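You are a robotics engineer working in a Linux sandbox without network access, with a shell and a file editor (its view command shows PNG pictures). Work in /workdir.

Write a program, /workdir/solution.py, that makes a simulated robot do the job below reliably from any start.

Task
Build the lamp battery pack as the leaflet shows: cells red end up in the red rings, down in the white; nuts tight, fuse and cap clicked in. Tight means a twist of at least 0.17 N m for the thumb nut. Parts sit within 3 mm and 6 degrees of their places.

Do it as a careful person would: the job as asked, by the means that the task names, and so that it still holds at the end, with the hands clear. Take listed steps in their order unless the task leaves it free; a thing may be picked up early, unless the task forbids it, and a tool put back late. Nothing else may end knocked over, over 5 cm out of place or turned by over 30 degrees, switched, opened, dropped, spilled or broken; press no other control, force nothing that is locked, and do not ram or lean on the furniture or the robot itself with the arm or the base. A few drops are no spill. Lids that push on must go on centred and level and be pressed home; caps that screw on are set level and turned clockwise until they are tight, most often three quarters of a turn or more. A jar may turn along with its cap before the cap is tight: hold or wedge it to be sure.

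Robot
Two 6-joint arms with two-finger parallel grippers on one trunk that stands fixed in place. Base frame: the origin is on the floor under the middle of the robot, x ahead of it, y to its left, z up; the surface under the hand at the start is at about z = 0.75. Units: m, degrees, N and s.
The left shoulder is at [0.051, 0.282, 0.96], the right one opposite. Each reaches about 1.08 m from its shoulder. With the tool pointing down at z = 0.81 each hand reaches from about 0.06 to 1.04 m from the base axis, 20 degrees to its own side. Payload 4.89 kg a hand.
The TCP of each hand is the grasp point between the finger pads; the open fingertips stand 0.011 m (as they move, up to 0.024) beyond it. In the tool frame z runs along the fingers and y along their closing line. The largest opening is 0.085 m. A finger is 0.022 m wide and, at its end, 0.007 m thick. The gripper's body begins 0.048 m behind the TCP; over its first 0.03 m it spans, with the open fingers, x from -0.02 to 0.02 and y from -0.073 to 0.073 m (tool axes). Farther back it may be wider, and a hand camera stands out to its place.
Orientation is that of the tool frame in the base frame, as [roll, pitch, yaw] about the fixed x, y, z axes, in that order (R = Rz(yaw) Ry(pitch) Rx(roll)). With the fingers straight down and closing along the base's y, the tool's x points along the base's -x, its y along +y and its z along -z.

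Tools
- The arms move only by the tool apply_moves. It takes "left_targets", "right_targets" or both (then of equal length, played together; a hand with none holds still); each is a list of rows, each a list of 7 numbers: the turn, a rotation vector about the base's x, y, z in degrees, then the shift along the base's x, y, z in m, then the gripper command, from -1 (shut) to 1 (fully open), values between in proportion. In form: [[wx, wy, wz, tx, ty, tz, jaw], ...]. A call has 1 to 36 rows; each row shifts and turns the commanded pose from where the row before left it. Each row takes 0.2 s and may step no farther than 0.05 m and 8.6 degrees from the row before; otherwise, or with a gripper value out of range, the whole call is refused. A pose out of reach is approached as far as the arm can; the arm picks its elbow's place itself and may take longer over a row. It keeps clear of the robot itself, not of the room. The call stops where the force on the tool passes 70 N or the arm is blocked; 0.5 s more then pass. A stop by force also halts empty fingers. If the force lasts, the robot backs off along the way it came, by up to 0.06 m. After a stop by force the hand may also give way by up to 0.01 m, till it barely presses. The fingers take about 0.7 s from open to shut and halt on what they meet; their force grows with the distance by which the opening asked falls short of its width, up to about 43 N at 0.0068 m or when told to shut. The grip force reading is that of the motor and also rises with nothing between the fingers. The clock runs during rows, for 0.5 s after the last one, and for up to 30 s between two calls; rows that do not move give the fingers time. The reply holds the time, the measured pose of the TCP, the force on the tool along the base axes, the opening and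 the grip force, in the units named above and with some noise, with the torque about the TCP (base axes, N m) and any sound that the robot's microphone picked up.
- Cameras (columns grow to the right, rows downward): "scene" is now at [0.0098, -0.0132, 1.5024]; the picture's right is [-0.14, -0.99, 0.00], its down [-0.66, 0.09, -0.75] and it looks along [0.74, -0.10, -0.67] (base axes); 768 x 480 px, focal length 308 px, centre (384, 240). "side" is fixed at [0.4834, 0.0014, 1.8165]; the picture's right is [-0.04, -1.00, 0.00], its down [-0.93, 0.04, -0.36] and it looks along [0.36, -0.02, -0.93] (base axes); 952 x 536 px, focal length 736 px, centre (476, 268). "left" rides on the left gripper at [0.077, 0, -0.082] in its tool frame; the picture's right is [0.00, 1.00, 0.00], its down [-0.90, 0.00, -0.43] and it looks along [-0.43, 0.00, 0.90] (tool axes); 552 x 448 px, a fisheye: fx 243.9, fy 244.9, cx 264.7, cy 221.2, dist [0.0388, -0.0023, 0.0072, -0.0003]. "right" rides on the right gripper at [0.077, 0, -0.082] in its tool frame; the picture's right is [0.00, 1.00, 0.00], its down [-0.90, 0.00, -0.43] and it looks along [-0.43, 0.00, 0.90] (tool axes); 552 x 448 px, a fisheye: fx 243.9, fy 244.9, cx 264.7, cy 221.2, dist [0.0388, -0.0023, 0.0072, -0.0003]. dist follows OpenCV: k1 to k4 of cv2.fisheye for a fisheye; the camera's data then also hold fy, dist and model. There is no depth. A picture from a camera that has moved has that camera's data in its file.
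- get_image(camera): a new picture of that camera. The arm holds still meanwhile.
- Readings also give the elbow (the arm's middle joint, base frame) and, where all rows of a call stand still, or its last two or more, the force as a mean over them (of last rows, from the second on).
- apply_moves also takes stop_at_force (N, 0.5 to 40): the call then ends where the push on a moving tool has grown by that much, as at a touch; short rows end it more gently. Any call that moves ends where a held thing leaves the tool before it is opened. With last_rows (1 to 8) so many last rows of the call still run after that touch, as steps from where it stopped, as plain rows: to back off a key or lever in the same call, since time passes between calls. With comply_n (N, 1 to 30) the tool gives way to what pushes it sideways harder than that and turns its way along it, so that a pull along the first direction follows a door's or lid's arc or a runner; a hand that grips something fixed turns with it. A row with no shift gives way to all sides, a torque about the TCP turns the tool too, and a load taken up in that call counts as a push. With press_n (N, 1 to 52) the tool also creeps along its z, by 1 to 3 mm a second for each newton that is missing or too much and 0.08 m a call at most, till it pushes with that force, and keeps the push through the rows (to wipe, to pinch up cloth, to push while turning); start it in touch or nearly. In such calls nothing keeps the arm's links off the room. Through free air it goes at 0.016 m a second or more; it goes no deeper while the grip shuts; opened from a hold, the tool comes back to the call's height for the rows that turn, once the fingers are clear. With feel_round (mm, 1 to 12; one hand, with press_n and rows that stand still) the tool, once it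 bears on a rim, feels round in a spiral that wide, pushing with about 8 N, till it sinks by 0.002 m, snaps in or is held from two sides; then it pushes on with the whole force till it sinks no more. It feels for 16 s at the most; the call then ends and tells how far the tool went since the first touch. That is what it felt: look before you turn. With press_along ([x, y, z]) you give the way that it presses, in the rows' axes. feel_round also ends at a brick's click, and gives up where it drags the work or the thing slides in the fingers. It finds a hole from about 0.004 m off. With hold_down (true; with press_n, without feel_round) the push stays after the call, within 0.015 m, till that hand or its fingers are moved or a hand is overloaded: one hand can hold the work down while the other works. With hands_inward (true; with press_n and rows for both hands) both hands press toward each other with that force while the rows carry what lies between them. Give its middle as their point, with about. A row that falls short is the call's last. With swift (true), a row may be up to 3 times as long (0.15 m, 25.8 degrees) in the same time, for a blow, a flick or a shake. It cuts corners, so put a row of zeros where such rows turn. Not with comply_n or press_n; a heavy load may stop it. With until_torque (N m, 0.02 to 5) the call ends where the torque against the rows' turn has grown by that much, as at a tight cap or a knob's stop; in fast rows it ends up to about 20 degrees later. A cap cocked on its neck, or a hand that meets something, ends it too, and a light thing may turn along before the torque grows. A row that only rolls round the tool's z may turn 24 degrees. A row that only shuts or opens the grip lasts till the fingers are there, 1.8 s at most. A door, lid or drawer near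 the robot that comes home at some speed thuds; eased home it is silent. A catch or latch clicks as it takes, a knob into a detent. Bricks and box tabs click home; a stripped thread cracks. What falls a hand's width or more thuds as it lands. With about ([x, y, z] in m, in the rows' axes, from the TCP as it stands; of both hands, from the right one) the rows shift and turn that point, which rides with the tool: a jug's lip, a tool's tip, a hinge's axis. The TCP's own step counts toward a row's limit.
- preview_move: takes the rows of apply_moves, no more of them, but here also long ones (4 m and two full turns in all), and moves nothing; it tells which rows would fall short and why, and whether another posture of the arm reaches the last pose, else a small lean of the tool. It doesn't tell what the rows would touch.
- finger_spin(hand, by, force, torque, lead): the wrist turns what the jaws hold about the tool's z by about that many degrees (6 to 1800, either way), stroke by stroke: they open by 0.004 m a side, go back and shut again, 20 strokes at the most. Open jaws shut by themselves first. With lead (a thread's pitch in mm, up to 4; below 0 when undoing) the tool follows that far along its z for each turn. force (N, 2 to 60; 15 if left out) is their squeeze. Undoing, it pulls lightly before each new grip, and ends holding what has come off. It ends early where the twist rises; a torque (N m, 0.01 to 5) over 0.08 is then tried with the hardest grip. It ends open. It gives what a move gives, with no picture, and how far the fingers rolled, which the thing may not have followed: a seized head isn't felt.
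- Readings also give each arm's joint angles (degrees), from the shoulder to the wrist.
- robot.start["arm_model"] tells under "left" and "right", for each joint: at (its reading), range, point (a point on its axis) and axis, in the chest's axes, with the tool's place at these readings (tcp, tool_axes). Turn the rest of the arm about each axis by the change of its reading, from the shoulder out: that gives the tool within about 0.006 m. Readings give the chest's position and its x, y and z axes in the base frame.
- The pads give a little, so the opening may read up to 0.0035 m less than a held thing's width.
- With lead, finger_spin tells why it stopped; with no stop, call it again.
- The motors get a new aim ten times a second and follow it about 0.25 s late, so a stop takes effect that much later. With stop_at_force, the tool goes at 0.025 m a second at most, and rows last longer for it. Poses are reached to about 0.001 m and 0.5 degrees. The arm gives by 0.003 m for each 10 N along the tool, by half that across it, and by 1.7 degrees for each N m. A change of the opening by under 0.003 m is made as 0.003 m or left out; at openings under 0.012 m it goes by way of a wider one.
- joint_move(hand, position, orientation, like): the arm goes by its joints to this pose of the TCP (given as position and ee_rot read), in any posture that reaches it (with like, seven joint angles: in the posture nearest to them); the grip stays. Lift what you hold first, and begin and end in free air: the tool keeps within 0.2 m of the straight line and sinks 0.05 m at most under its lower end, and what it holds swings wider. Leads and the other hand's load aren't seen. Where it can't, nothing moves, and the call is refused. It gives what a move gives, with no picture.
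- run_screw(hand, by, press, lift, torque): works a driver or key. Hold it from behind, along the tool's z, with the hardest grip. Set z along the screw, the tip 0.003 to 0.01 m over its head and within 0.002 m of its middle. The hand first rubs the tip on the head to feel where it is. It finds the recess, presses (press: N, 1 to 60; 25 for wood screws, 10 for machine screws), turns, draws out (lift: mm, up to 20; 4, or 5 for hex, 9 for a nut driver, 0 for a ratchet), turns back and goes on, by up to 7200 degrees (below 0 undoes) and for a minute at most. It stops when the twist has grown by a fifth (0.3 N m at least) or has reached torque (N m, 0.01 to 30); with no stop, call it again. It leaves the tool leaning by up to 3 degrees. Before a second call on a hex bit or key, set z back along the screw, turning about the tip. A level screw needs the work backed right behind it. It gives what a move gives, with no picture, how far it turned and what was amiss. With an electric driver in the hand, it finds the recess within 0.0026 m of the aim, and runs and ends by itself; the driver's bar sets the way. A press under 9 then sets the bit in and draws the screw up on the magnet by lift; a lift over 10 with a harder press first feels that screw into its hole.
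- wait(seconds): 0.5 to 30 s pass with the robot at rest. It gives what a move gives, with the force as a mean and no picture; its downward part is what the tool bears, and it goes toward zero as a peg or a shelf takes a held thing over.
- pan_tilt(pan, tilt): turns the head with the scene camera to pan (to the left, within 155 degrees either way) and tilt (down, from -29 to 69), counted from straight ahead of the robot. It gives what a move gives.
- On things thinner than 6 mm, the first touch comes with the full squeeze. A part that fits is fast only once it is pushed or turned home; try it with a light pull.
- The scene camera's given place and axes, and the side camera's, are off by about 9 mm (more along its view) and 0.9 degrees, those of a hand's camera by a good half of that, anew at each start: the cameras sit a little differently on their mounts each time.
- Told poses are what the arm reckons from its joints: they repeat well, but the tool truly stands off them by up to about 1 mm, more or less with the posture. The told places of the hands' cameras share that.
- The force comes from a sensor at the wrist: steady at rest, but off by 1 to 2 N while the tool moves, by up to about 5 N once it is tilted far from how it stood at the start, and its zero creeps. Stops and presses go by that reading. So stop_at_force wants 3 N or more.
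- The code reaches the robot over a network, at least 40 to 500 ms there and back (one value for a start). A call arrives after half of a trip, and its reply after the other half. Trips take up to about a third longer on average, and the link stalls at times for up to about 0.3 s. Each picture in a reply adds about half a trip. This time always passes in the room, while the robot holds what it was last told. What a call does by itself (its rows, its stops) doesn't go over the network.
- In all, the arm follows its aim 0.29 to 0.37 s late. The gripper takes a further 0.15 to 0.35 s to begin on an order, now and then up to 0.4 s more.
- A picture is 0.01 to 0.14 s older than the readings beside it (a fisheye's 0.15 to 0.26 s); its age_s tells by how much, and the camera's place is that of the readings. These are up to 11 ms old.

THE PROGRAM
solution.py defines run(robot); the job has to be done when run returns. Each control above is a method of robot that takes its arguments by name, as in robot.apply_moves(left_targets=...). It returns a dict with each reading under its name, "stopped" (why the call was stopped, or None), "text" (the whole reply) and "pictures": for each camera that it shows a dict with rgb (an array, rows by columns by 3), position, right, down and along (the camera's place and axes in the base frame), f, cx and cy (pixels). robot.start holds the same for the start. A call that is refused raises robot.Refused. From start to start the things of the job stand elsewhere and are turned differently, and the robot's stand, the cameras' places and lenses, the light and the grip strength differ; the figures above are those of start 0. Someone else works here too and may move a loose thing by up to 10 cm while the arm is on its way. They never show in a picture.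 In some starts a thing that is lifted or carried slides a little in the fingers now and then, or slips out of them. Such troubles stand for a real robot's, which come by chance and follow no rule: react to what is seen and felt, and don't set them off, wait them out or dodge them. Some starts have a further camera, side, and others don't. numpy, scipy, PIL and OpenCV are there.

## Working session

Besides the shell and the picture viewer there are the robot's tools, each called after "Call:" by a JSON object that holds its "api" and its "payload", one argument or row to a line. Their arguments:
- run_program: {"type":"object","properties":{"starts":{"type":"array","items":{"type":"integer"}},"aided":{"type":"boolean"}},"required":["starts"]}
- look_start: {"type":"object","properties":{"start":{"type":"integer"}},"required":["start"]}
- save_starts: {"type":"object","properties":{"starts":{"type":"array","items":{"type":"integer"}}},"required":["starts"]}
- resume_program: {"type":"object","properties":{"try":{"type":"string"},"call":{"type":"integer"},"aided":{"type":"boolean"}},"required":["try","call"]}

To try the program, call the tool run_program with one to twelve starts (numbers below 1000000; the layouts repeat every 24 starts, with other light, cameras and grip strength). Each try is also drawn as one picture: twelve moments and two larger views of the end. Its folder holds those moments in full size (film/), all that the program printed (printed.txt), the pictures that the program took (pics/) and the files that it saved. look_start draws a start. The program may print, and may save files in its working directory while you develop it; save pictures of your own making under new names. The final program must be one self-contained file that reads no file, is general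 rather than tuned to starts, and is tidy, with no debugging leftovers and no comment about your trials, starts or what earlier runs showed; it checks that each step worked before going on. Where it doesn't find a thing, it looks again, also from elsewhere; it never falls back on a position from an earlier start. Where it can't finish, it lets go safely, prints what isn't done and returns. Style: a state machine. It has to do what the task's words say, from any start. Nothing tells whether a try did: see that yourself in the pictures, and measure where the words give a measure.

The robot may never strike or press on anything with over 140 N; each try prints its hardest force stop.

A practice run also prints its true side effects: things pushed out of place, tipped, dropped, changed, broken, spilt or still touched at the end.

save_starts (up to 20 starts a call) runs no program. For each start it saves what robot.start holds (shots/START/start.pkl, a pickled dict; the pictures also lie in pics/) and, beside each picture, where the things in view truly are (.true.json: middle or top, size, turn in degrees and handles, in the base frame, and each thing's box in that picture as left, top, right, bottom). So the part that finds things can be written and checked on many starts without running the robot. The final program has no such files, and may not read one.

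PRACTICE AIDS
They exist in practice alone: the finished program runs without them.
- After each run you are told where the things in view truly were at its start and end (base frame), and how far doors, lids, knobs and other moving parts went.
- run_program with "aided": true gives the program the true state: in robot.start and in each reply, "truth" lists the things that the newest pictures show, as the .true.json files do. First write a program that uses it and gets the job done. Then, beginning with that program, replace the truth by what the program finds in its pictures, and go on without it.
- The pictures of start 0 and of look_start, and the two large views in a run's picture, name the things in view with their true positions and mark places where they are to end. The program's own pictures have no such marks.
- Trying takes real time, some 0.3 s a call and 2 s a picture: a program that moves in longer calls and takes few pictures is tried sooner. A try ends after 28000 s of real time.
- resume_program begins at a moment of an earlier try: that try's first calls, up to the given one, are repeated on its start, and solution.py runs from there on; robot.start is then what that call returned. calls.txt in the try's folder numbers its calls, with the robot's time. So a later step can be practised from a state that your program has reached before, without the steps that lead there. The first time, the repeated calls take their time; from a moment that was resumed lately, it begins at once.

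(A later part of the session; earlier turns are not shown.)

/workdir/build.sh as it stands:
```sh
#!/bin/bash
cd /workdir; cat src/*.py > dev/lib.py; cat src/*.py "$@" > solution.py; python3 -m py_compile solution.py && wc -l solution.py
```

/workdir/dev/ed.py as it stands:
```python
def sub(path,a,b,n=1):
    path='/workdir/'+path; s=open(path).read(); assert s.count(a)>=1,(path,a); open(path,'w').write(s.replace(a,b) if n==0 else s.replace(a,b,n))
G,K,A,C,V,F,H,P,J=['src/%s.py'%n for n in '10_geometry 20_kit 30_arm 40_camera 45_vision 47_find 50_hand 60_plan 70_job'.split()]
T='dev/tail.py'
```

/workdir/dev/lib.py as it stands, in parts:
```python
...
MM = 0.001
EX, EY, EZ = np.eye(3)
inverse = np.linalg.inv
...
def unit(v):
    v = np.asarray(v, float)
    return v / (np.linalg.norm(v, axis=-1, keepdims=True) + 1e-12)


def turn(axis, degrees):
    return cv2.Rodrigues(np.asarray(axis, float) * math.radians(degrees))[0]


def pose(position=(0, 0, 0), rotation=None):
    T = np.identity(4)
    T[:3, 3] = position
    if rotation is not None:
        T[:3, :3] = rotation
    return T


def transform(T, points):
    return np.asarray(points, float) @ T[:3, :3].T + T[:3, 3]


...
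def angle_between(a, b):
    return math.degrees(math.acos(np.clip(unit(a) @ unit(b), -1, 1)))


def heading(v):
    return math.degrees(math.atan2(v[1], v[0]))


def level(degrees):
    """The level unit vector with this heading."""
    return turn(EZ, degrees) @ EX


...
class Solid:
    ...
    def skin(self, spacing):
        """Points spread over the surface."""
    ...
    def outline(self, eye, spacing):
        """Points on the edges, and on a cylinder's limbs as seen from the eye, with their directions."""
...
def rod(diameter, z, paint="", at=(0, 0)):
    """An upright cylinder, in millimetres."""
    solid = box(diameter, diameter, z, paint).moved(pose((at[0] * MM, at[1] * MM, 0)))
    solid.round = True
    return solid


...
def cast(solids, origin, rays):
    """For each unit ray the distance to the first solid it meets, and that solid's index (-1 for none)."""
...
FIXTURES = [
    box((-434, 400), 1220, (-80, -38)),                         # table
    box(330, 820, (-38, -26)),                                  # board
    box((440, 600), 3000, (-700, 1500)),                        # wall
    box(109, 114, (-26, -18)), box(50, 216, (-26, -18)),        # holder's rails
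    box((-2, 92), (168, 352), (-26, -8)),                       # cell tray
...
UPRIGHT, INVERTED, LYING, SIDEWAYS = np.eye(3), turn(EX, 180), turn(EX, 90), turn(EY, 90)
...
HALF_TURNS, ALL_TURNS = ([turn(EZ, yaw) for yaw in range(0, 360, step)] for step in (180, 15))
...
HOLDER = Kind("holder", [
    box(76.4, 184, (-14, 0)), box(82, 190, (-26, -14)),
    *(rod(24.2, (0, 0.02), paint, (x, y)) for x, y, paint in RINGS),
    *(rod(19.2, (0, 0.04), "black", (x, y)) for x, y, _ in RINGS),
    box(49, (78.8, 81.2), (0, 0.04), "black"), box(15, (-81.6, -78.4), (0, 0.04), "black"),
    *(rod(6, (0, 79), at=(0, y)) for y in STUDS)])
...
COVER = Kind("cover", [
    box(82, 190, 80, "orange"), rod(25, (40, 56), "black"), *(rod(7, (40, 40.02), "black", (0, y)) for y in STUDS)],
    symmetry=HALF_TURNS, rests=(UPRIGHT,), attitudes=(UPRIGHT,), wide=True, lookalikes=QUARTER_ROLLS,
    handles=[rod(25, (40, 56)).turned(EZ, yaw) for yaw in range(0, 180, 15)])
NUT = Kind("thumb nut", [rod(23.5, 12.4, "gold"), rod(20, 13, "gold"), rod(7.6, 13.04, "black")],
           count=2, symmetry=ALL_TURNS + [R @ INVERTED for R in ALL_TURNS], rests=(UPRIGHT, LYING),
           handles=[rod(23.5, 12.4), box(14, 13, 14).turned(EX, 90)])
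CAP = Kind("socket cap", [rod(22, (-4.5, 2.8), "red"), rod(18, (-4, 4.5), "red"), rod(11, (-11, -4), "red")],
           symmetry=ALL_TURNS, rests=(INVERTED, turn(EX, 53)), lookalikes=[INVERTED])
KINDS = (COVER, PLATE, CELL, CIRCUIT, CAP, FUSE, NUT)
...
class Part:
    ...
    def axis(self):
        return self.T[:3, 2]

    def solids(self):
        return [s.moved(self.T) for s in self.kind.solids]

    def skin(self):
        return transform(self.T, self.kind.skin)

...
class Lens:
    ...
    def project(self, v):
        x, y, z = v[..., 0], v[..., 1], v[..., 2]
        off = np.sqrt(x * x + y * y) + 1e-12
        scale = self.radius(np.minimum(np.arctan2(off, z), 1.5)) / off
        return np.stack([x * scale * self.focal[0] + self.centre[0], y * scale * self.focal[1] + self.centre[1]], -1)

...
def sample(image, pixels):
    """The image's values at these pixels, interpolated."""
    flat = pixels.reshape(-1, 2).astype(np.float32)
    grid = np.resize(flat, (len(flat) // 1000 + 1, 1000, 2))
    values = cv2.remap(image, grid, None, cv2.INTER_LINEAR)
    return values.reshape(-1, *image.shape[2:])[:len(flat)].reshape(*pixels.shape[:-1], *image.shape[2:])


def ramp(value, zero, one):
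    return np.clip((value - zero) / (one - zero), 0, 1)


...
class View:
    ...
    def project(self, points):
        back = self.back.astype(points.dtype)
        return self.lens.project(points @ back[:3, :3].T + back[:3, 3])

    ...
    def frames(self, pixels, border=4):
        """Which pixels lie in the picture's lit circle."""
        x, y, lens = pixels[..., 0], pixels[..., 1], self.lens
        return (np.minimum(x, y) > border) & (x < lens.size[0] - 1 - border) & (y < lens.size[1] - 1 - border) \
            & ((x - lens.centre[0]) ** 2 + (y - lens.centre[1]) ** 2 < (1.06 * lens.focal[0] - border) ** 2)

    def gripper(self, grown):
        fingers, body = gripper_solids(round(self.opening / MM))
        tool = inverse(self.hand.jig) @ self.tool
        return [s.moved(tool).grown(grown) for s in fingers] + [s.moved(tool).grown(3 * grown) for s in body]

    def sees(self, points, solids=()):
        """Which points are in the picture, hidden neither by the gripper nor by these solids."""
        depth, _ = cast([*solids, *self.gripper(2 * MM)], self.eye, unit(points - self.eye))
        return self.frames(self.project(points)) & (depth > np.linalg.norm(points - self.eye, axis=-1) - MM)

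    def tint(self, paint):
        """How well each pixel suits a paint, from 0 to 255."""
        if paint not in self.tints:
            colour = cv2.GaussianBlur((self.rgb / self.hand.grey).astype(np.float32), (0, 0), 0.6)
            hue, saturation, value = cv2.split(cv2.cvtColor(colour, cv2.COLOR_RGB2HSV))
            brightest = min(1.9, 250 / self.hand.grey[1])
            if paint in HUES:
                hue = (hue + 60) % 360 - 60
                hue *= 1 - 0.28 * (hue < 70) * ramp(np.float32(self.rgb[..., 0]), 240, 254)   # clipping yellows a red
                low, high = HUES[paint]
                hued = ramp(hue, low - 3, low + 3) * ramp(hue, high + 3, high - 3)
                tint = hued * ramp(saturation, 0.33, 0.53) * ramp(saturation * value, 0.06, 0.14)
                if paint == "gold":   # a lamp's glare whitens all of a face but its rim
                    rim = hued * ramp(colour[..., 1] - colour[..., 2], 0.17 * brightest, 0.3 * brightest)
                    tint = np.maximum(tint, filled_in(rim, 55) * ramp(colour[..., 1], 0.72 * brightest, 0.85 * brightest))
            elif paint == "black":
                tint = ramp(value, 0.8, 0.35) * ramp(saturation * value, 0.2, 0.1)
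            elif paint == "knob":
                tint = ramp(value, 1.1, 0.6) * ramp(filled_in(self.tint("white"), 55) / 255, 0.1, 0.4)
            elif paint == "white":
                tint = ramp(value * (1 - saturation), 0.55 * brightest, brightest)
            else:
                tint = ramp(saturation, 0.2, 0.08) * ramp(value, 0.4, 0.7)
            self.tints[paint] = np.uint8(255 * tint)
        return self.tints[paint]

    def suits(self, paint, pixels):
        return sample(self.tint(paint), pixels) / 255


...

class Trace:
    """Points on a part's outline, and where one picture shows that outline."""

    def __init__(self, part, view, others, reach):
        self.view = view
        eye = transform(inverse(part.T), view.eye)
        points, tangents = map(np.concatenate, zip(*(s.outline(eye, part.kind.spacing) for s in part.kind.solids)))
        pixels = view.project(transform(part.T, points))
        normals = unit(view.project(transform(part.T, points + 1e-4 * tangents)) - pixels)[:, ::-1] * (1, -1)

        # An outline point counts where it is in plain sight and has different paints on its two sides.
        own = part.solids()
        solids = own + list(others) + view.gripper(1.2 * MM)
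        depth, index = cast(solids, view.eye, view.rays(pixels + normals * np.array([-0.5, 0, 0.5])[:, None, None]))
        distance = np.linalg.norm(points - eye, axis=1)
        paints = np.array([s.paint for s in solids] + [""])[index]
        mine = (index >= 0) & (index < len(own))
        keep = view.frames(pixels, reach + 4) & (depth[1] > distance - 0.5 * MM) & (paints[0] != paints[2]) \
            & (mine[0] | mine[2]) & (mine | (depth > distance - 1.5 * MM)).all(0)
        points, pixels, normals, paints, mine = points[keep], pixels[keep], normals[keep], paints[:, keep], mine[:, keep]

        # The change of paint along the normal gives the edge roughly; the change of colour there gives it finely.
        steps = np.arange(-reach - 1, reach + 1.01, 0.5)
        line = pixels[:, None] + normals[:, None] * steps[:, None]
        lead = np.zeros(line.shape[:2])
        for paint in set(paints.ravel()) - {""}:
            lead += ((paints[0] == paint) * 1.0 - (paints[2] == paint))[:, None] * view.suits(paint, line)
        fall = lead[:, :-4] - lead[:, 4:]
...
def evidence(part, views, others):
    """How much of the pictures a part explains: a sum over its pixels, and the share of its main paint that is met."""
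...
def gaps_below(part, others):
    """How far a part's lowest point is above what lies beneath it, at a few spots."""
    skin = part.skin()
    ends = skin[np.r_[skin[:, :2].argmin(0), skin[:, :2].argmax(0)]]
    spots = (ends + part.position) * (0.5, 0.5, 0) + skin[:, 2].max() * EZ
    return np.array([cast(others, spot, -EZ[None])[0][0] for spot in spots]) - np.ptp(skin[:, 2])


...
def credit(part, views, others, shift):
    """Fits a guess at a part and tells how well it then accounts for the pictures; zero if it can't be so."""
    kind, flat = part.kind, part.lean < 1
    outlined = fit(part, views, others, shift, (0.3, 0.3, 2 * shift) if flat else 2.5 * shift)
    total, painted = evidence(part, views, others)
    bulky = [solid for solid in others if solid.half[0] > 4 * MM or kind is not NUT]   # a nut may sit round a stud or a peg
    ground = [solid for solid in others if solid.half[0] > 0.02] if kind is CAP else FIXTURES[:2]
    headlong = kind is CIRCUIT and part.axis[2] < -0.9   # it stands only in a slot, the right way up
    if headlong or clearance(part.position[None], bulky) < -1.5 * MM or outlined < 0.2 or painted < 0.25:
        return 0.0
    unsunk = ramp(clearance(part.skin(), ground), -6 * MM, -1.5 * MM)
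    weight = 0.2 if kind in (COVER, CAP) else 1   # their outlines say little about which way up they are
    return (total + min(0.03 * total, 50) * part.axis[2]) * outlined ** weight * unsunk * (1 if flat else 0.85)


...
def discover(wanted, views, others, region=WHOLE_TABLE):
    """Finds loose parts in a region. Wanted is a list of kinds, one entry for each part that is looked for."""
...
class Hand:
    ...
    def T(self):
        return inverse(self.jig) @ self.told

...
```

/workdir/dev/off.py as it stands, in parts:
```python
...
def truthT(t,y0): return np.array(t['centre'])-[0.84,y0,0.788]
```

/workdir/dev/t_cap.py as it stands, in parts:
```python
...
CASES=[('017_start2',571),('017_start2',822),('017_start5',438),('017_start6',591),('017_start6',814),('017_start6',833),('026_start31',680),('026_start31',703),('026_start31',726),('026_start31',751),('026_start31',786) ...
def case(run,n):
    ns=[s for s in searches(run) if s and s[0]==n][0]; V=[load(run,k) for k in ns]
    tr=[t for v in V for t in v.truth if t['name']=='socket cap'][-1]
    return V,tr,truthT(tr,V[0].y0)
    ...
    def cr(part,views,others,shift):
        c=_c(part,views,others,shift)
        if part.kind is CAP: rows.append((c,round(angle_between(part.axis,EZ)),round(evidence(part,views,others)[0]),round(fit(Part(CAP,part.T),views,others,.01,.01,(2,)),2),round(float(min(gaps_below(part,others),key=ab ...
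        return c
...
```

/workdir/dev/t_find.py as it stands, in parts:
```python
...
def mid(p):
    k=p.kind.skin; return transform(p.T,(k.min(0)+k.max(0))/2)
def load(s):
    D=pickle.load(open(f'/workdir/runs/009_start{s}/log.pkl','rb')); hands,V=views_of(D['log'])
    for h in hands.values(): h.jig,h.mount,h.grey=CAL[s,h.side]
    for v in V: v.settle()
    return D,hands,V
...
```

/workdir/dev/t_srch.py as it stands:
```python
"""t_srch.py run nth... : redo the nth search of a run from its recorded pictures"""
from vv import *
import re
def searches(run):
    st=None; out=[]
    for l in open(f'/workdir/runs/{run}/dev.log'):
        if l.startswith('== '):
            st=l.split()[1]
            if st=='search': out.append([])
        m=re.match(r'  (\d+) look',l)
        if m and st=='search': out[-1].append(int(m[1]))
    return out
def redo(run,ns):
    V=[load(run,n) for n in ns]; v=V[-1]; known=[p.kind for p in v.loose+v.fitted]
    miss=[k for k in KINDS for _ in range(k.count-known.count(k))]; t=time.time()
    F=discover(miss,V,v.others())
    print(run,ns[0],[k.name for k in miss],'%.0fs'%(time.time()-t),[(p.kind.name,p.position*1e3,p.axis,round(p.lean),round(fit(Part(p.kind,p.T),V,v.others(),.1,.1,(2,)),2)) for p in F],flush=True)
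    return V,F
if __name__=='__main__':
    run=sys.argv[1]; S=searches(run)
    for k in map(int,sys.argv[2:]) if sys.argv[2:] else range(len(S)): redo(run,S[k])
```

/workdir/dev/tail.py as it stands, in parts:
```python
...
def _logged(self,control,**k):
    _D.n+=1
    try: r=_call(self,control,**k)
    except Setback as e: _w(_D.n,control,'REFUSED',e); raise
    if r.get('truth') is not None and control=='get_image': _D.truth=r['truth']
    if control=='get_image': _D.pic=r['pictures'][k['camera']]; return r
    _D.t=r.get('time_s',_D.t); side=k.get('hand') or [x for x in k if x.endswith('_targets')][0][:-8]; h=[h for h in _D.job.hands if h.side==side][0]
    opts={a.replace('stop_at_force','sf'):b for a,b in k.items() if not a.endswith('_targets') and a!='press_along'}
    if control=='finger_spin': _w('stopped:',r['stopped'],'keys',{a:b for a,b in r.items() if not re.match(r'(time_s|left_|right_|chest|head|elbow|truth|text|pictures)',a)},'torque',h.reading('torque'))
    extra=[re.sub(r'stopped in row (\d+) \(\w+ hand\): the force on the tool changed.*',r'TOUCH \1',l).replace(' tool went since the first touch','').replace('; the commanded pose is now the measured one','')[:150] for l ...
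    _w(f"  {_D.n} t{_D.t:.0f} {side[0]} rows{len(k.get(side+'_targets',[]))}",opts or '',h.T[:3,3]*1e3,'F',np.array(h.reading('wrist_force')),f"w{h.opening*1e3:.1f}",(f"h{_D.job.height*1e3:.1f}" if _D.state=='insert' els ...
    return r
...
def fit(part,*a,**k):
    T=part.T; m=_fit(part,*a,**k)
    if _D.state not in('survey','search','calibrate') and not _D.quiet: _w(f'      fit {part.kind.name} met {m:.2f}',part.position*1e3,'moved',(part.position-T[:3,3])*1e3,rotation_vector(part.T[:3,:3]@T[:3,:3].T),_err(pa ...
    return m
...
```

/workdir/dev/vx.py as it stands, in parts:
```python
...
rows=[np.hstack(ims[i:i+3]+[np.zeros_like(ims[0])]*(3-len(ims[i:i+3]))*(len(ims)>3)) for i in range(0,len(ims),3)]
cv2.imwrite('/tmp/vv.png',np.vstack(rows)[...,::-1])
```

```bash
cd /workdir/dev; export OMP_NUM_THREADS=1 OPENBLAS_NUM_THREADS=1; python3 - <<'E'
from ed import *
sub(K,'''[rod(22, (-4.5, 2.8), "red"), rod(18, (-4, 4.5), "red"), rod(11, (-11, -4), "red")],
           symmetry=ALL_TURNS, rests=(INVERTED, turn(EX, 53)), lookalikes=[INVERTED])''','''[rod(21.7, (-5, 3.5), "red"), rod(18.7, (-4, 5), "red"), rod(10, (-13, -4), "red")],
           symmetry=ALL_TURNS, rests=(INVERTED, turn(EX, 50)), attitudes=(UPRIGHT, LYING, turn(EX, 50), turn(EX, -50)),
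           lookalikes=[INVERTED])''')
E
cd ..; ./build.sh dev/tail.py; cd dev; cat > t_tmp.py <<'E'
from t_cap import *
def shading(part,views,others):
    own=part.solids(); out=[]
    for view in views:
        hull=view.project(part.skin()); low,high=hull.min(0),hull.max(0); step=max(1.0,(high-low).max()/40)
        px=np.mgrid[low[0]:high[0]:step,low[1]:high[1]:step].reshape(2,-1).T; px=px[view.frames(px)]
        rays=view.rays(px); depth,index=cast(own+list(others)+view.gripper(2*MM),view.eye,rays)
        m=(index>=0)&(index<len(own))&(view.suits('red',px)>0.8)
        if m.sum()<30: continue
        P=transform(inverse(part.T),view.eye+rays[m]*depth[m,None]); R=np.array([s.half[0] for s in own])[index[m]]
        wall=np.hypot(P[:,0],P[:,1])>R-1e-5
        X=np.c_[wall,~wall,P[:,0]/R*wall,P[:,1]/R*wall]*1.0; y=sample(view.rgb,px[m])[:,0]*1.0
        r=y-X@np.linalg.lstsq(X,y,rcond=None)[0]; out.append((r.var(),y.var()))
    a=np.array(out); return 1-a[:,0].sum()/a[:,1].sum()
def inner(part,views,others):
    own=part.solids(); out=[]
    for view in views:
        eye=transform(inverse(part.T),view.eye)
        pts,tg=map(np.concatenate,zip(*(s.outline(eye,1.5*MM) for s in part.kind.solids)))
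        px=view.project(transform(part.T,pts)); nr=unit(view.project(transform(part.T,pts+1e-4*tg))-px)[:,::-1]*(1,-1)
        depth,index=cast(own+list(others)+view.gripper(1.2*MM),view.eye,view.rays(px+nr*np.array([-2,0,2])[:,None,None]))
        mine=((index>=0)&(index<len(own))).all(0)&(depth[1]>np.linalg.norm(pts-eye,axis=1)-0.5*MM)
        if mine.sum()<3: continue
        L=sample(view.rgb,px[mine,None]+nr[mine,None]*np.array([-1,1])[:,None]).astype(float).sum(-1)
        out+=list(np.abs(L[:,0]-L[:,1])/(L.mean(1)+1))
    return np.mean(out)
for run,n in CASES:
    V,tr,c=case(run,n); O=V[-1].others(); V=sorted((v for v in V if v.sees(c[None]+3*MM*EZ,O)[0]),key=lambda v:np.linalg.norm(v.eye-c))[:7]; res=[]
    for tilt in (0,48,90,180):
        cand=[]
        for yaw in range(0,360,45) if tilt%180 else [0]:
            Rm=turn(EZ,yaw)@turn(EX,tilt); head=c+(turn(EX,tr['tilt'])@EZ)[2]*4*MM*EZ
            p=Part(CAP,pose(head,Rm)); fit(p,V,O,3,0.3 if tilt%180==0 else (2,2,15),(5,3)); cand.append((evidence(p,V,O)[0]*fit(Part(CAP,p.T),V,O,.01,.01,(2,))**.3,p))
        p=max(cand,key=lambda e:e[0])[1]; m=fit(p,V,O,1,0.3 if tilt%180==0 else (2,2,8),(3,2))
        res.append(f"{'*' if tilt==tr['tilt'] else ' '}{tilt:3d} e{evidence(p,V,O)[0]:4.0f} m{m:.2f} g{min(gaps_below(p,O),key=abs)*1e3:4.1f} s{shading(p,V,O):.2f} i{inner(p,V,O):.2f}")
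    print(run[-7:],n,' |'.join(res),flush=True)
E
python3 t_tmp.py
```

```text
2074 solution.py
_start2 571    0 e1264 m0.90 g-5.3 s0.35 i0.18 |  48 e1273 m0.89 g-4.9 s0.05 i0.07 |  90 e1205 m0.72 g-4.7 s0.22 i0.11 |*180 e1267 m0.88 g 0.9 s0.41 i0.20
_start2 822    0 e3405 m0.85 g-5.3 s0.34 i0.11 |  48 e3357 m0.75 g-5.2 s0.34 i0.13 |  90 e3131 m0.62 g-3.6 s0.26 i0.12 |*180 e3470 m0.86 g 0.9 s0.47 i0.16
_start5 438    0 e 977 m0.69 g-1.5 s0.21 i0.19 |  48 e1007 m0.61 g-1.7 s0.08 i0.13 |* 90 e1090 m0.78 g 0.4 s0.63 i0.27 | 180 e 974 m0.66 g 4.7 s0.05 i0.19
_start6 591    0 e1525 m0.81 g-4.8 s0.35 i0.18 |  48 e1519 m0.85 g-2.8 s0.26 i0.14 |  90 e1369 m0.66 g-1.6 s0.36 i0.10 |*180 e1525 m0.80 g 1.7 s0.33 i0.20
_start6 814    0 e2934 m0.91 g-5.1 s0.23 i0.10 |  48 e2907 m0.81 g-5.1 s0.32 i0.11 |  90 e2705 m0.63 g-3.5 s0.33 i0.11 |*180 e2999 m0.94 g 0.9 s0.29 i0.17
_start6 833    0 e1187 m0.67 g-2.1 s0.41 i0.20 |* 48 e1224 m0.86 g-0.9 s0.41 i0.29 |  90 e1105 m0.60 g-1.7 s0.34 i0.24 | 180 e1186 m0.67 g 4.1 s0.26 i0.19
start31 680    0 e1433 m0.73 g-1.7 s0.26 i0.11 |* 48 e1475 m0.84 g-0.5 s0.48 i0.26 |  90 e1315 m0.64 g 0.3 s0.28 i0.12 | 180 e1434 m0.74 g 4.9 s0.14 i0.12
start31 703    0 e1482 m0.77 g-2.6 s0.24 i0.12 |* 48 e1543 m0.87 g-1.1 s0.47 i0.26 |  90 e1342 m0.61 g-1.3 s0.34 i0.12 | 180 e1484 m0.78 g 4.0 s0.15 i0.14
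start31 726    0 e1125 m0.51 g-3.2 s0.13 i0.19 |  48 e1154 m0.59 g-1.0 s0.40 i0.22 |* 90 e1278 m0.74 g 0.2 s0.64 i0.25 | 180 e1126 m0.52 g 3.2 s0.11 i0.18
start31 751    0 e1155 m0.87 g 0.4 s0.30 i0.11 |* 48 e1179 m0.93 g 0.1 s0.53 i0.32 |  90 e1143 m0.88 g 1.7 s0.22 i0.11 | 180 e1161 m0.88 g 6.3 s0.17 i0.11
start31 786    0 e 422 m0.83 g-4.1 s0.40 i0.42 |  48 e 408 m0.91 g-2.7 s0.10 i0.15 |  90 e 412 m0.81 g-2.3 s0.25 i0.24 |*180 e 430 m0.83 g 1.3 s0.44 i0.49
start31 870    0 e3249 m0.74 g-5.5 s0.26 i0.07 |  48 e3258 m0.70 g-5.4 s0.23 i0.09 |  90 e2933 m0.54 g-3.9 s0.26 i0.10 |*180 e3345 m0.78 g 0.2 s0.32 i0.12
start31 889    0 e3255 m0.78 g-5.9 s0.26 i0.07 |  48 e3252 m0.70 g-5.6 s0.23 i0.09 |  90 e2936 m0.51 g-5.2 s0.21 i0.11 |*180 e3342 m0.75 g-0.2 s0.36 i0.13
start31 949    0 e1453 m0.84 g-2.7 s0.14 i0.10 |* 48 e1475 m0.86 g-1.8 s0.67 i0.36 |  90 e1329 m0.65 g-0.2 s0.23 i0.12 | 180 e1452 m0.83 g 3.8 s0.09 i0.17
start11 467 *  0 e3146 m0.77 g-7.4 s0.66 i0.18 |  48 e3068 m0.60 g-7.0 s0.32 i0.06 |  90 e2772 m0.53 g-6.2 s0.24 i0.04 | 180 e3144 m0.75 g-1.4 s0.37 i0.12
start23 706 *  0 e3281 m0.70 g-7.2 s0.65 i0.22 |  48 e3222 m0.57 g-7.0 s0.29 i0.06 |  90 e2907 m0.53 g-6.0 s0.24 i0.05 | 180 e3314 m0.67 g-1.7 s0.32 i0.11
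_start7 522 *  0 e3336 m0.75 g-7.5 s0.64 i0.20 |  48 e3277 m0.64 g-7.3 s0.30 i0.06 |  90 e2910 m0.48 g-6.3 s0.30 i0.06 | 180 e3321 m0.71 g-1.4 s0.36 i0.14
```

```bash
cd /workdir/dev; export OMP_NUM_THREADS=1 OPENBLAS_NUM_THREADS=1; python3 - <<'E'
from ed import *
sub(V,'''class Trace:
    """Points on a part's outline, and where one picture shows that outline."""

    def __init__(self, part, view, others, reach):
        self.view = view
        eye = transform(inverse(part.T), view.eye)
        points, tangents = map(np.concatenate, zip(*(s.outline(eye, part.kind.spacing) for s in part.kind.solids)))
        pixels = view.project(transform(part.T, points))
        normals = unit(view.project(transform(part.T, points + 1e-4 * tangents)) - pixels)[:, ::-1] * (1, -1)

        # An outline point counts where it is in plain sight and has different paints on its two sides.
        own = part.solids()
        solids = own + list(others) + view.gripper(1.2 * MM)
        depth, index = cast(solids, view.eye, view.rays(pixels + normals * np.array([-0.5, 0, 0.5])[:, None, None]))
        distance = np.linalg.norm(points - eye, axis=1)
        paints = np.array([s.paint for s in solids] + [""])[index]
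        mine = (index >= 0) & (index < len(own))
        keep = view.frames(pixels, reach + 4) & (depth[1] > distance - 0.5 * MM) & (paints[0] != paints[2]) \\
            & (mine[0] | mine[2]) & (mine | (depth > distance - 1.5 * MM)).all(0)
        points,''','''def edges(part, view, others, aside):
    """Points on a part's edges that are in plain sight, their pixels and their normals in the picture.

    Also, for each point and for so many pixels to either side of it, the paint there and whether it is the part's.
    """
    eye = transform(inverse(part.T), view.eye)
    points, tangents = map(np.concatenate, zip(*(s.outline(eye, part.kind.spacing) for s in part.kind.solids)))
    pixels = view.project(transform(part.T, points))
    normals = unit(view.project(transform(part.T, points + 1e-4 * tangents)) - pixels)[:, ::-1] * (1, -1)
    own = part.solids()
    solids = own + list(others) + view.gripper(1.2 * MM)
    depth, index = cast(solids, view.eye, view.rays(pixels + normals * np.array([-aside, 0, aside])[:, None, None]))
    distance = np.linalg.norm(points - eye, axis=1)
    paints = np.array([s.paint for s in solids] + [""])[index]
    mine = (index >= 0) & (index < len(own))
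    plain = (depth[1] > distance - 0.5 * MM) & (mine | (depth > distance - 1.5 * MM)).all(0)
    return points[plain], pixels[plain], normals[plain], paints[:, plain], mine[:, plain]


def creases(part, views, others):
    """The mean contrast across the edges that lie within a part's silhouette."""
    contrasts = [0.1]
    for view in views:
        _, pixels, normals, _, mine = edges(part, view, others, 2)
        inner = mine.all(0) & view.frames(pixels)
        left, right = (sample(view.rgb, pixels + side * normals)[inner].sum(1, dtype=float) for side in (-1, 1))
        contrasts += list(2 * np.abs(left - right) / (left + right + 1))
    return np.mean(contrasts)


class Trace:
    """Points on a part's outline, and where one picture shows that outline."""

    def __init__(self, part, view, others, reach):
        self.view = view
        points, pixels, normals, paints, mine = edges(part, view, others, 0.5)
        keep = view.frames(pixels, reach + 4) & (paints[0] != paints[2]) & (mine[0] | mine[2])
        points,''')
sub(F,'''    weight = 0.2 if kind in (COVER, CAP) else 1   # their outlines say little about which way up they are
    return (total + min(0.03 * total, 50) * part.axis[2]) * outlined ** weight * unsunk * (1 if flat else 0.85)''',
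'''    if kind in (COVER, CAP):   # their outlines say little about which way up they are
        outlined = outlined ** 0.2 * (creases(part, views, others) ** 0.7 if kind is CAP else 1)
    return (total + min(0.03 * total, 50) * part.axis[2]) * outlined * unsunk * (1 if flat else 0.85)''')
E
cd ..; ./build.sh dev/tail.py; cd dev; sed -i 's/round(fit(Part(CAP,part.T),views,others,.01,.01,(2,)),2)/round(float(fit(Part(CAP,part.T),views,others,.01,.01,(2,))),2)/' t_cap.py; python3 t_cap.py | cut -c1-190; cat t_find.py
```

```text
2093 solution.py
017_start2 571 true 180 -> [180] [(388, 180, 1279, 0.88, 0.9), (340, 176, 1273, 0.89, 0.3), (60, 0, 1277, 0.9, -5.3), (59, 0, 1277, 0.9, -5.3), (58, 1, 1278, 0.9, -5.2)]
017_start2 822 true 180 -> [180] [(928, 180, 3475, 0.87, 0.9), (709, 0, 3402, 0.84, -5.3), (707, 0, 3402, 0.84, -5.3), (663, 41, 3365, 0.75, -5.2), (498, 137, 3396, 0.75, -3.7)]
017_start5 438 true 90 -> [90] [(470, 90, 1114, 0.78, 0.7), (346, 85, 1091, 0.78, 0.5), (346, 85, 1087, 0.78, 0.4), (277, 180, 988, 0.66, 4.7), (248, 90, 834, 0.61, 2.2)]
017_start6 591 true 180 -> [180] [(472, 180, 1542, 0.8, 1.7), (191, 33, 1515, 0.9, -3.4), (180, 34, 1512, 0.9, -3.5), (120, 0, 1542, 0.8, -4.8), (120, 0, 1542, 0.8, -4.8)]
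017_start6 814 true 180 -> [180] [(849, 180, 3018, 0.95, 0.9), (588, 0, 2952, 0.91, -5.1), (586, 0, 2950, 0.91, -5.1), (469, 38, 2920, 0.71, -5.0), (451, 40, 2910, 0.74, -4.8)]
017_start6 833 true 48 -> [44] [(440, 44, 1223, 0.87, -1.0), (439, 45, 1229, 0.87, -0.9), (330, 180, 1180, 0.67, 3.9), (299, 0, 1180, 0.67, -2.3), (294, 136, 1047, 0.76, 1.6)]
026_start31 680 true 48 -> [180] [(303, 180, 1441, 0.74, 4.9), (292, 0, 1441, 0.74, -1.6), (292, 0, 1441, 0.74, -1.6), (187, 140, 1420, 0.75, -1.0), (162, 134, 1405, 0.73, -1.7)]
026_start31 703 true 48 -> [45] [(497, 45, 1538, 0.87, -1.1), (343, 180, 1492, 0.77, 4.0), (303, 136, 1446, 0.83, 0.6), (291, 137, 1450, 0.83, 0.6), (261, 0, 1488, 0.77, -2.6)]
026_start31 726 true 90 -> [90] [(462, 90, 1278, 0.74, 0.3), (372, 92, 1275, 0.73, 0.2), (361, 92, 1275, 0.72, -0.1), (342, 90, 939, 0.55, -0.1), (190, 0, 1122, 0.52, -3.3)]
026_start31 751 true 48 -> [0] [(234, 0, 1155, 0.89, 0.4), (229, 180, 1162, 0.89, 6.4), (228, 180, 1162, 0.89, 6.3), (203, 156, 1171, 0.88, 3.3), (169, 166, 1168, 0.89, 3.9)]
026_start31 786 true 180 -> [180] [(235, 180, 432, 0.83, 1.7), (100, 0, 428, 0.83, -4.0), (99, 0, 429, 0.84, -4.1), (76, 120, 402, 0.84, -3.6), (69, 119, 408, 0.82, -3.8)]
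026_start31 870 true 180 -> [180] [(720, 180, 3351, 0.8, 0.1), (481, 46, 3206, 0.6, -5.2), (475, 0, 3242, 0.77, -5.5), (473, 0, 3244, 0.77, -5.5), (452, 134, 3016, 0.58, -4.4)]
026_start31 889 true 180 -> [180] [(754, 180, 3337, 0.78, -0.1), (511, 0, 3249, 0.79, -5.8), (511, 0, 3250, 0.79, -5.8), (432, 127, 2894, 0.5, -6.1), (404, 41, 3027, 0.54, -5.4)]
026_start31 949 true 48 -> [180] [(392, 180, 1458, 0.82, 3.8), (216, 0, 1459, 0.82, -2.7), (214, 0, 1458, 0.82, -2.7), (124, 24, 1444, 0.82, -2.6), (94, 33, 1435, 0.85, -2.8)]
015_start11 467 true 0 -> [0] [(919, 0, 3143, 0.76, -7.4), (651, 180, 3161, 0.74, -1.4), (647, 180, 3155, 0.73, -1.4), (319, 155, 3088, 0.52, -6.4), (281, 148, 2969, 0.56, -6.1)]
015_start23 706 true 0 -> [0] [(1099, 0, 3281, 0.72, -7.1), (674, 180, 3306, 0.62, -1.5), (621, 180, 3306, 0.62, -1.7), (363, 149, 3132, 0.45, -6.9), (281, 145, 3088, 0.42, -6.6)]
015_start7 522 true 0 -> [0] [(1015, 0, 3329, 0.75, -7.5), (757, 180, 3315, 0.69, -1.3), (738, 180, 3344, 0.66, -1.5), (341, 34, 3058, 0.55, -7.5), (314, 146, 3142, 0.46, -6.9)]
from off import *
import lib; lib.DEBUG=len(sys.argv)==2
CAL=pickle.load(open('cal009.pkl','rb'))
NAME={'battery cell':CELL,'circuit board':CIRCUIT,'contact plate':PLATE,'pack cover':COVER,'plug fuse':FUSE,'thumb nut':NUT,'socket cap':CAP}
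def mid(p):
    k=p.kind.skin; return transform(p.T,(k.min(0)+k.max(0))/2)
def load(s):
    D=pickle.load(open(f'/workdir/runs/009_start{s}/log.pkl','rb')); hands,V=views_of(D['log'])
    for h in hands.values(): h.jig,h.mount,h.grey=CAL[s,h.side]
    for v in V: v.settle()
    return D,hands,V
if __name__=='__main__':
  for s in map(int,sys.argv[1:]):
    D,hands,V=load(s); t=time.time()
    others=FIXTURES+Part(HOLDER,pose()).solids()
    lf=find_leaflet(V,others); t1=time.time()
    if lf: others=others+lf.solids()
    found=discover([k for k in KINDS for _ in range(k.count)],V,others)
    msg=[]
    for tr in D['log'][0]['truth']:
        if tr['name'] not in NAME: continue
        c=truthT(tr,D['y0']); P=[p for p in found if p.kind is NAME[tr['name']]]
        if not P: msg.append('MISSING '+tr['name']); continue
        p=min(P,key=lambda p:np.linalg.norm(mid(p)-c)); e=(mid(p)-c)*1e3; tl=angle_between(p.axis,EZ); dt=abs(tl-tr['tilt'])
        if p.kind is NUT: dt=min(dt,abs(180-tl-tr['tilt']))
        if p.kind in (FUSE,COVER,PLATE,CIRCUIT):
            dy=heading(p.T[:3,0])-tr['yaw']; e_=(dy%180-90) if p.kind is not FUSE else (heading(p.axis)-tr['yaw'])%360-180; msg+=[f'{p.kind.name} yaw {e_:.0f}']*int(abs(e_)>2.5)
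        if np.abs(e).max()>2.5 or dt>4: msg.append(f"{p.kind.name} {e.round(1)} tilt {tl:.0f}/{tr['tilt']}")
    print(s,len(found),'leaflet',None if lf is None else ((lf.position*1e3).round(),rotation_vector(lf.T[:3,:3]).round(1)),'%.0fs %.0fs'%(t1-t,time.time()-t1),msg,flush=True)
    pickle.dump([(p.kind.name,p.T) for p in found+([lf] if lf else [])],open(f'found{s}.pkl','wb'))
```

```bash
cd /workdir/dev; export OMP_NUM_THREADS=1 OPENBLAS_NUM_THREADS=1; python3 - <<'E'
from ed import *
sub(K,'''rests=(INVERTED, turn(EX, 50)), attitudes=(UPRIGHT, LYING, turn(EX, 50), turn(EX, -50)),
           lookalikes=[INVERTED])''','''rests=(INVERTED, turn(EX, 50)),
           lookalikes=[INVERTED] + [turn(level(yaw), tilt) for yaw in range(0, 360, 45) for tilt in (50, 130)])''')
E
cd ..; ./build.sh dev/tail.py; cd dev; (time python3 t_cap.py | cut -c1-150) 2>&1 & ls ../runs | grep 009_ | tr '\n' ' '; python3 t_find.py 0 1 2 3 4 5 > /tmp/f1.txt; wait; cat /tmp/f1.txt | cut -c1-250
```

```text
2093 solution.py
009_start12 009_start15 009_start17 009_start19 009_start21 009_start23 009_start28 009_start3 009_start38 009_start59 009_start72 009_start9 017_start2 571 true 180 -> [180] [(388, 180, 1279, 0.88, 0.9), (340, 176, 1273, 0.89, 0.3), (271, 173, 1277, 0.86, -0.2), (257, 166, 1265, 0.86, -1.0)
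017_start2 822 true 180 -> [180] [(928, 180, 3475, 0.87, 0.9), (709, 0, 3402, 0.84, -5.3), (707, 0, 3402, 0.84, -5.3), (663, 40, 3379, 0.81, -5.4), (6
017_start5 438 true 90 -> [90] [(470, 90, 1114, 0.78, 0.7), (346, 85, 1091, 0.78, 0.5), (346, 85, 1083, 0.78, 0.5), (277, 180, 988, 0.66, 4.7), (260, 
017_start6 591 true 180 -> [180] [(472, 180, 1542, 0.8, 1.7), (271, 145, 1509, 0.87, -1.5), (235, 154, 1486, 0.81, -0.6), (226, 149, 1474, 0.84, -0.8)
017_start6 814 true 180 -> [180] [(849, 180, 3018, 0.95, 0.9), (588, 0, 2952, 0.91, -5.1), (586, 0, 2950, 0.91, -5.1), (536, 42, 2921, 0.84, -5.2), (5
017_start6 833 true 48 -> [45] [(439, 45, 1229, 0.87, -0.9), (439, 44, 1222, 0.87, -0.9), (330, 180, 1180, 0.67, 3.9), (299, 0, 1180, 0.67, -2.3), (28
026_start31 680 true 48 -> [45] [(493, 46, 1474, 0.84, -0.4), (486, 46, 1466, 0.83, -0.3), (303, 180, 1441, 0.74, 4.9), (292, 0, 1441, 0.74, -1.6), (2
026_start31 703 true 48 -> [44] [(501, 44, 1544, 0.88, -1.2), (456, 40, 1533, 0.85, -1.6), (343, 180, 1492, 0.77, 4.0), (295, 136, 1455, 0.82, 0.7), (
026_start31 726 true 90 -> [90] [(462, 90, 1278, 0.74, 0.3), (372, 92, 1275, 0.73, 0.2), (367, 92, 1276, 0.73, -0.0), (342, 90, 939, 0.55, -0.1), (327
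026_start31 751 true 48 -> [42] [(455, 44, 1175, 0.93, -0.0), (455, 36, 1164, 0.91, -1.2), (245, 47, 1172, 0.91, 1.3), (234, 0, 1155, 0.89, 0.4), (229
026_start31 786 true 180 -> [180] [(235, 180, 432, 0.83, 1.7), (125, 124, 402, 0.9, -2.7), (110, 28, 385, 0.9, -3.1), (108, 130, 400, 0.91, -3.2), (10
026_start31 870 true 180 -> [180] [(720, 180, 3351, 0.8, 0.1), (498, 43, 3107, 0.55, -5.4), (479, 48, 3242, 0.69, -5.1), (475, 0, 3242, 0.77, -5.5), (
026_start31 889 true 180 -> [180] [(754, 180, 3337, 0.78, -0.1), (511, 0, 3249, 0.79, -5.8), (511, 0, 3250, 0.79, -5.8), (490, 46, 3233, 0.68, -5.4), 
026_start31 949 true 48 -> [31] [(531, 40, 1479, 0.86, -2.1), (507, 40, 1465, 0.86, -2.3), (392, 180, 1458, 0.82, 3.8), (294, 47, 1428, 0.78, -1.7), (
015_start11 467 true 0 -> [0] [(919, 0, 3143, 0.76, -7.4), (651, 180, 3161, 0.74, -1.4), (647, 180, 3155, 0.73, -1.4), (400, 138, 3017, 0.67, -5.9), (
015_start23 706 true 0 -> [0] [(1099, 0, 3281, 0.72, -7.1), (674, 180, 3306, 0.62, -1.5), (621, 180, 3306, 0.62, -1.7), (533, 137, 3187, 0.63, -6.2), 
015_start7 522 true 0 -> [0] [(1015, 0, 3329, 0.75, -7.5), (757, 180, 3315, 0.69, -1.3), (738, 180, 3344, 0.66, -1.5), (477, 138, 3229, 0.64, -5.8), (

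real	2m41.629s
user	2m41.227s
sys	0m0.464sTraceback (most recent call last):
  File "/workdir/dev/t_find.py", line 14, in <module>
    D,hands,V=load(s); t=time.time()
              ~~~~^^^
  File "/workdir/dev/t_find.py", line 8, in load
    D=pickle.load(open(f'/workdir/runs/009_start{s}/log.pkl','rb')); hands,V=views_of(D['log'])
                  ~~~~^^^^^^^^^^^^^^^^^^^^^^^^^^^^^^^^^^^^^^^^^^^^
FileNotFoundError: [Errno 2] No such file or directory: '/workdir/runs/009_start0/log.pkl'
```

```bash
cd /workdir/dev; export OMP_NUM_THREADS=1 OPENBLAS_NUM_THREADS=1; python3 t_find.py 12 15 17 19 21 23 > /tmp/f1.txt & python3 t_find.py 28 3 38 59 72 9 > /tmp/f2.txt; wait; cat /tmp/f1.txt /tmp/f2.txt | sed 's/leaflet (array.*)) //' | cut -c1-250
```

```text
12 15 2s 73s []
15 15 2s 73s []
17 15 1s 86s []
19 15 2s 70s []
21 15 2s 77s ['fuse yaw 111']
23 15 2s 75s ['fuse [-0.3 -0.8  1.3] tilt 76/90']
28 15 3s 70s ['fuse [-0.4  0.2  1.3] tilt 75/90']
3 15 2s 73s ['fuse yaw 137']
38 15 3s 93s ['cover yaw -54', 'cover [-4.  -6.5 -8.3] tilt 89/0']
59 15 2s 71s ['thumb nut [ 0.8 -0.8 -1.2] tilt 83/90']
72 15 2s 85s ['thumb nut [ 3.2 -0.1  0. ] tilt 44/41']
9 15 2s 73s ['fuse [-1.  -0.3  1.2] tilt 78/90', 'thumb nut [ 0.3 -1.1 -2.3] tilt 84/90']
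```

```bash
cd /workdir/dev; export OMP_NUM_THREADS=1 OPENBLAS_NUM_THREADS=1; cat > t_tmp.py <<'E'
from t_find import *
import lib
_c=lib.credit
def cr(part,views,others,shift):
    c=_c(part,views,others,shift)
    print(round(c),round(angle_between(part.axis,EZ)),round(evidence(part,views,others)[0]),round(float(fit(Part(part.kind,part.T),views,others,.01,.01,(2,))),2),(part.position*1e3).round(),round(heading(part.T[:3,1])),round(creases(part,views,others),2))
    return c
lib.credit=cr
D,hands,V=load(38); O=FIXTURES+Part(HOLDER,pose()).solids()
print([ (truthT(t,D['y0'])*1e3,t['yaw']) for t in D['log'][0]['truth'] if t['name']=='pack cover'])
F=discover([COVER],V,O); print([(p.position*1e3,p.axis) for p in F])
E
python3 t_tmp.py
```

```text
[(array([  33., -407.,   22.]), 152.0)]
12209 0 15854 0.27 [  67. -425.   13.] 152 0.11
2007 3 15693 0.24 [  68. -427.   12.] 152 0.08
13490 90 20171 0.23 [  61. -422.   13.] 152 0.14
2634 180 21079 0.35 [  61. -422.   13.] 152 0.17
15356 90 20804 0.25 [  67. -425.   14.] 152 0.1
[(array([  32.8 , -406.43,   13.59]), array([-0.47, -0.88,  0.01]))]
```

```bash
cd /workdir/dev; export OMP_NUM_THREADS=1 OPENBLAS_NUM_THREADS=1; cat > t_tmp.py <<'E'
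from t_find import *
D,hands,V=load(38); O=FIXTURES+Part(HOLDER,pose()).solids(); c=np.array([.061,-.422,.03])
W=sorted((v for v in V if v.sees(c[None],O)[0]),key=lambda v:np.linalg.norm(v.eye-c))[:7]
ims=[np.vstack([v.rgb,np.repeat(v.tint('orange')[...,None],3,2)]) for v in W]
im=np.hstack(ims); cv2.imwrite('/tmp/vv.png',cv2.resize(im,None,fx=.5,fy=.5,interpolation=cv2.INTER_AREA)[...,::-1]); print(len(W),[v.tag for v in W])
E
python3 t_tmp.py
```

```text
5 ['survey', 'survey', 'survey', 'first', 'first']
```

View /tmp/vv.png

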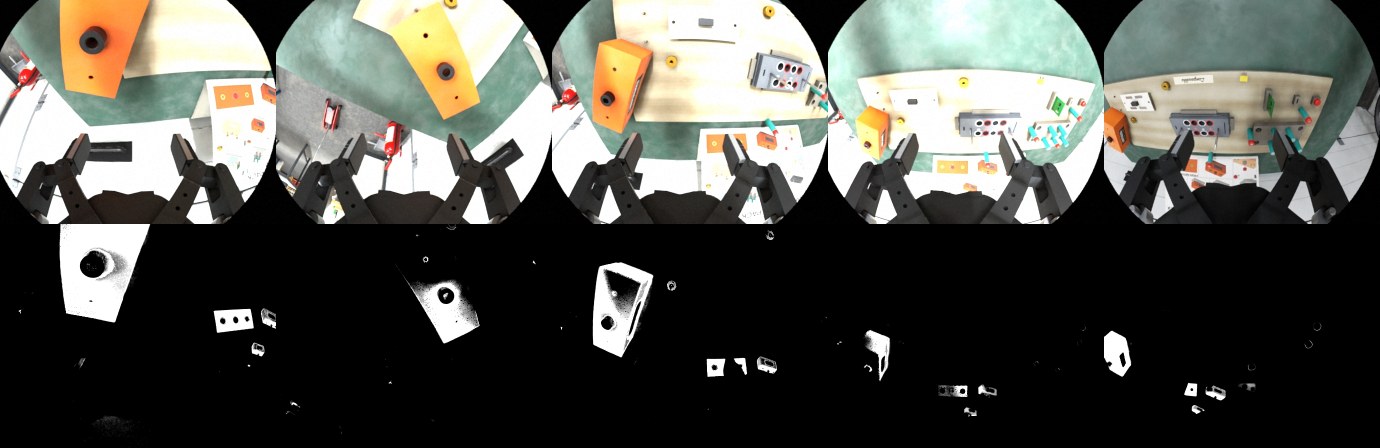

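```bash
cd /workdir/dev; export OMP_NUM_THREADS=1 OPENBLAS_NUM_THREADS=1; cat > t_tmp.py <<'E'
from t_find import *
for s in (38,12,15,17,19,21,23,28,3,59,72,9):
    D,hands,V=load(s); O=FIXTURES+Part(HOLDER,pose()).solids(); out=[]
    for name,K,up in (('pack cover',COVER,-8),('thumb nut',NUT,0)):
        t=[t for t in D['log'][0]['truth'] if t['name']==name and t['tilt']<3]
        if not t: continue
        t=t[0]; p=Part(K,pose(truthT(t,D['y0'])+up*MM*EZ,turn(EZ,t['yaw']-90)))
        pts=transform(p.T,np.array([(x,y,40) for x in (-30,-20,20,30) for y in (-80,-45,-30,30,45,80)] if K is COVER else [(*(7.5*level(a))[:2],6.5) for a in range(0,360,30)])*MM)
        rows=[]
        for v in V:
            m=v.sees(pts+MM*EZ,O)
            if m.sum()>6 and np.linalg.norm(v.eye-p.position)<.4:
                px=v.project(pts[m]); rgb=np.median(sample(v.rgb,px),0); h=cv2.cvtColor(np.float32(rgb/v.hand.grey)[None,None],cv2.COLOR_RGB2HSV)[0,0]
                rows.append((round(float(h[0])),rgb.astype(int).tolist(),round(float(v.suits('orange',px).mean()),2),round(float(v.suits('gold',px).mean()),2)))
        if rows: out.append((min(rows),max(rows)))
    print(s,out)
E
python3 t_tmp.py
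```

```text
38 [((29, [255, 159, 71], 1.0, 0.08), (46, [255, 219, 95], 0.41, 0.74)), ((40, [254, 253, 253], 0.0, 0.03), (63, [254, 255, 255], 0.0, 0.24))]
12 [((20, [216, 105, 45], 1.0, 0.0), (24, [242, 134, 54], 1.0, 0.0)), ((40, [151, 118, 41], 0.0, 1.0), (49, [255, 255, 210], 0.0, 0.52))]
15 [((19, [216, 103, 50], 1.0, 0.0), (25, [240, 129, 51], 1.0, 0.0)), ((39, [125, 90, 25], 0.0, 1.0), (43, [181, 146, 53], 0.0, 1.0))]
17 [((20, [185, 85, 34], 1.0, 0.0), (25, [221, 122, 47], 1.0, 0.0)), ((40, [148, 114, 35], 0.0, 1.0), (55, [248, 254, 235], 0.0, 0.17))]
19 [((22, [238, 112, 46], 1.0, 0.0), (26, [253, 143, 62], 1.0, 0.0)), ((40, [194, 140, 44], 0.0, 1.0), (67, [255, 255, 198], 0.0, 0.56))]
21 [((17, [158, 64, 28], 1.0, 0.0), (25, [210, 108, 40], 1.0, 0.0)), ((25, [255, 255, 255], 0.0, 0.12), (64, [237, 230, 219], 0.0, 0.18))]
23 [((20, [189, 80, 30], 1.0, 0.0), (24, [211, 102, 38], 1.0, 0.0)), ((38, [135, 91, 25], 0.0, 1.0), (51, [252, 233, 152], 0.0, 0.96))]
28 [((20, [205, 94, 39], 1.0, 0.0), (25, [240, 126, 49], 1.0, 0.0)), ((39, [171, 122, 37], 0.0, 1.0), (59, [255, 255, 152], 0.0, 0.98))]
3 [((18, [176, 75, 35], 1.0, 0.0), (26, [239, 121, 45], 1.0, 0.0)), ((38, [143, 93, 24], 0.0, 1.0), (50, [238, 201, 101], 0.0, 1.0))]
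59 [((17, [161, 69, 33], 1.0, 0.0), (25, [221, 118, 47], 1.0, 0.0)), ((32, [179, 111, 33], 0.5, 0.76), (40, [158, 120, 42], 0.0, 1.0))]
72 [((19, [178, 86, 38], 1.0, 0.0), (25, [195, 109, 41], 1.0, 0.0)), ((35, [247, 255, 254], 0.0, 0.07), (57, [255, 255, 180], 0.0, 0.93))]
9 [((20, [186, 86, 33], 1.0, 0.0), (25, [214, 113, 40], 1.0, 0.0)), ((40, [148, 109, 42], 0.0, 1.0), (145, [255, 255, 254], 0.0, 0.18))]
```

```bash
cd /workdir/dev; export OMP_NUM_THREADS=1 OPENBLAS_NUM_THREADS=1; python3 - <<'E'
from ed import *
sub(C,'''                hue *= 1 - 0.28 * (hue < 70) * ramp(np.float32(self.rgb[..., 0]), 240, 254)   # clipping yellows a red
''','''                clipped = (hue < 70) * ramp(np.float32(self.rgb[..., 0]), 240, 254)   # which makes a red look yellower
                hue *= 1 - (0.38 if paint == "orange" else 0.28) * clipped
''')
E
cd ..; ./build.sh dev/tail.py; cd dev; cat > t_tmp.py <<'E'
from t_find import *
for s in (38,12,19,21,3,9):
    D,hands,V=load(s); O=FIXTURES+Part(HOLDER,pose()).solids()
    c=[ truthT(t,D['y0'])*1e3 for t in D['log'][0]['truth'] if t['name']=='pack cover'][0]
    F=discover([COVER],V,O); print(s,[(mid(p)*1e3-c,p.axis) for p in F])
E
python3 t_tmp.py; cd ..; sed -i 's/^_MAXSB,_MAXT=.*/_MAXSB,_MAXT=16,3500/' dev/tail.py; python3 - <<'E'
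import re
s=open('/workdir/dev/tail.py').read()
s=s.replace('''(time_s|left_|right_|chest|head|elbow|truth)",l)''','''(time_s|left_|right_|chest|head|elbow|truth|stops so far)",l)''')
open('/workdir/dev/tail.py','w').write(s)
E
./build.sh dev/tail.py
```

```text
2094 solution.py
38 [(array([ 0.21, -0.39, -0.82]), array([-0.,  0.,  1.]))]
12 [(array([ 0.25,  0.11, -0.17]), array([ 0., -0.,  1.]))]
19 [(array([0.22, 0.27, 0.01]), array([-0., -0.,  1.]))]
21 [(array([-0.09, -0.05,  0.09]), array([-0.,  0.,  1.]))]
3 [(array([ 0.13,  0.14, -0.13]), array([-0.,  0.,  1.]))]
9 [(array([-0.15,  0.01, -0.12]), array([-0.,  0.,  1.]))]
2094 solution.py
```

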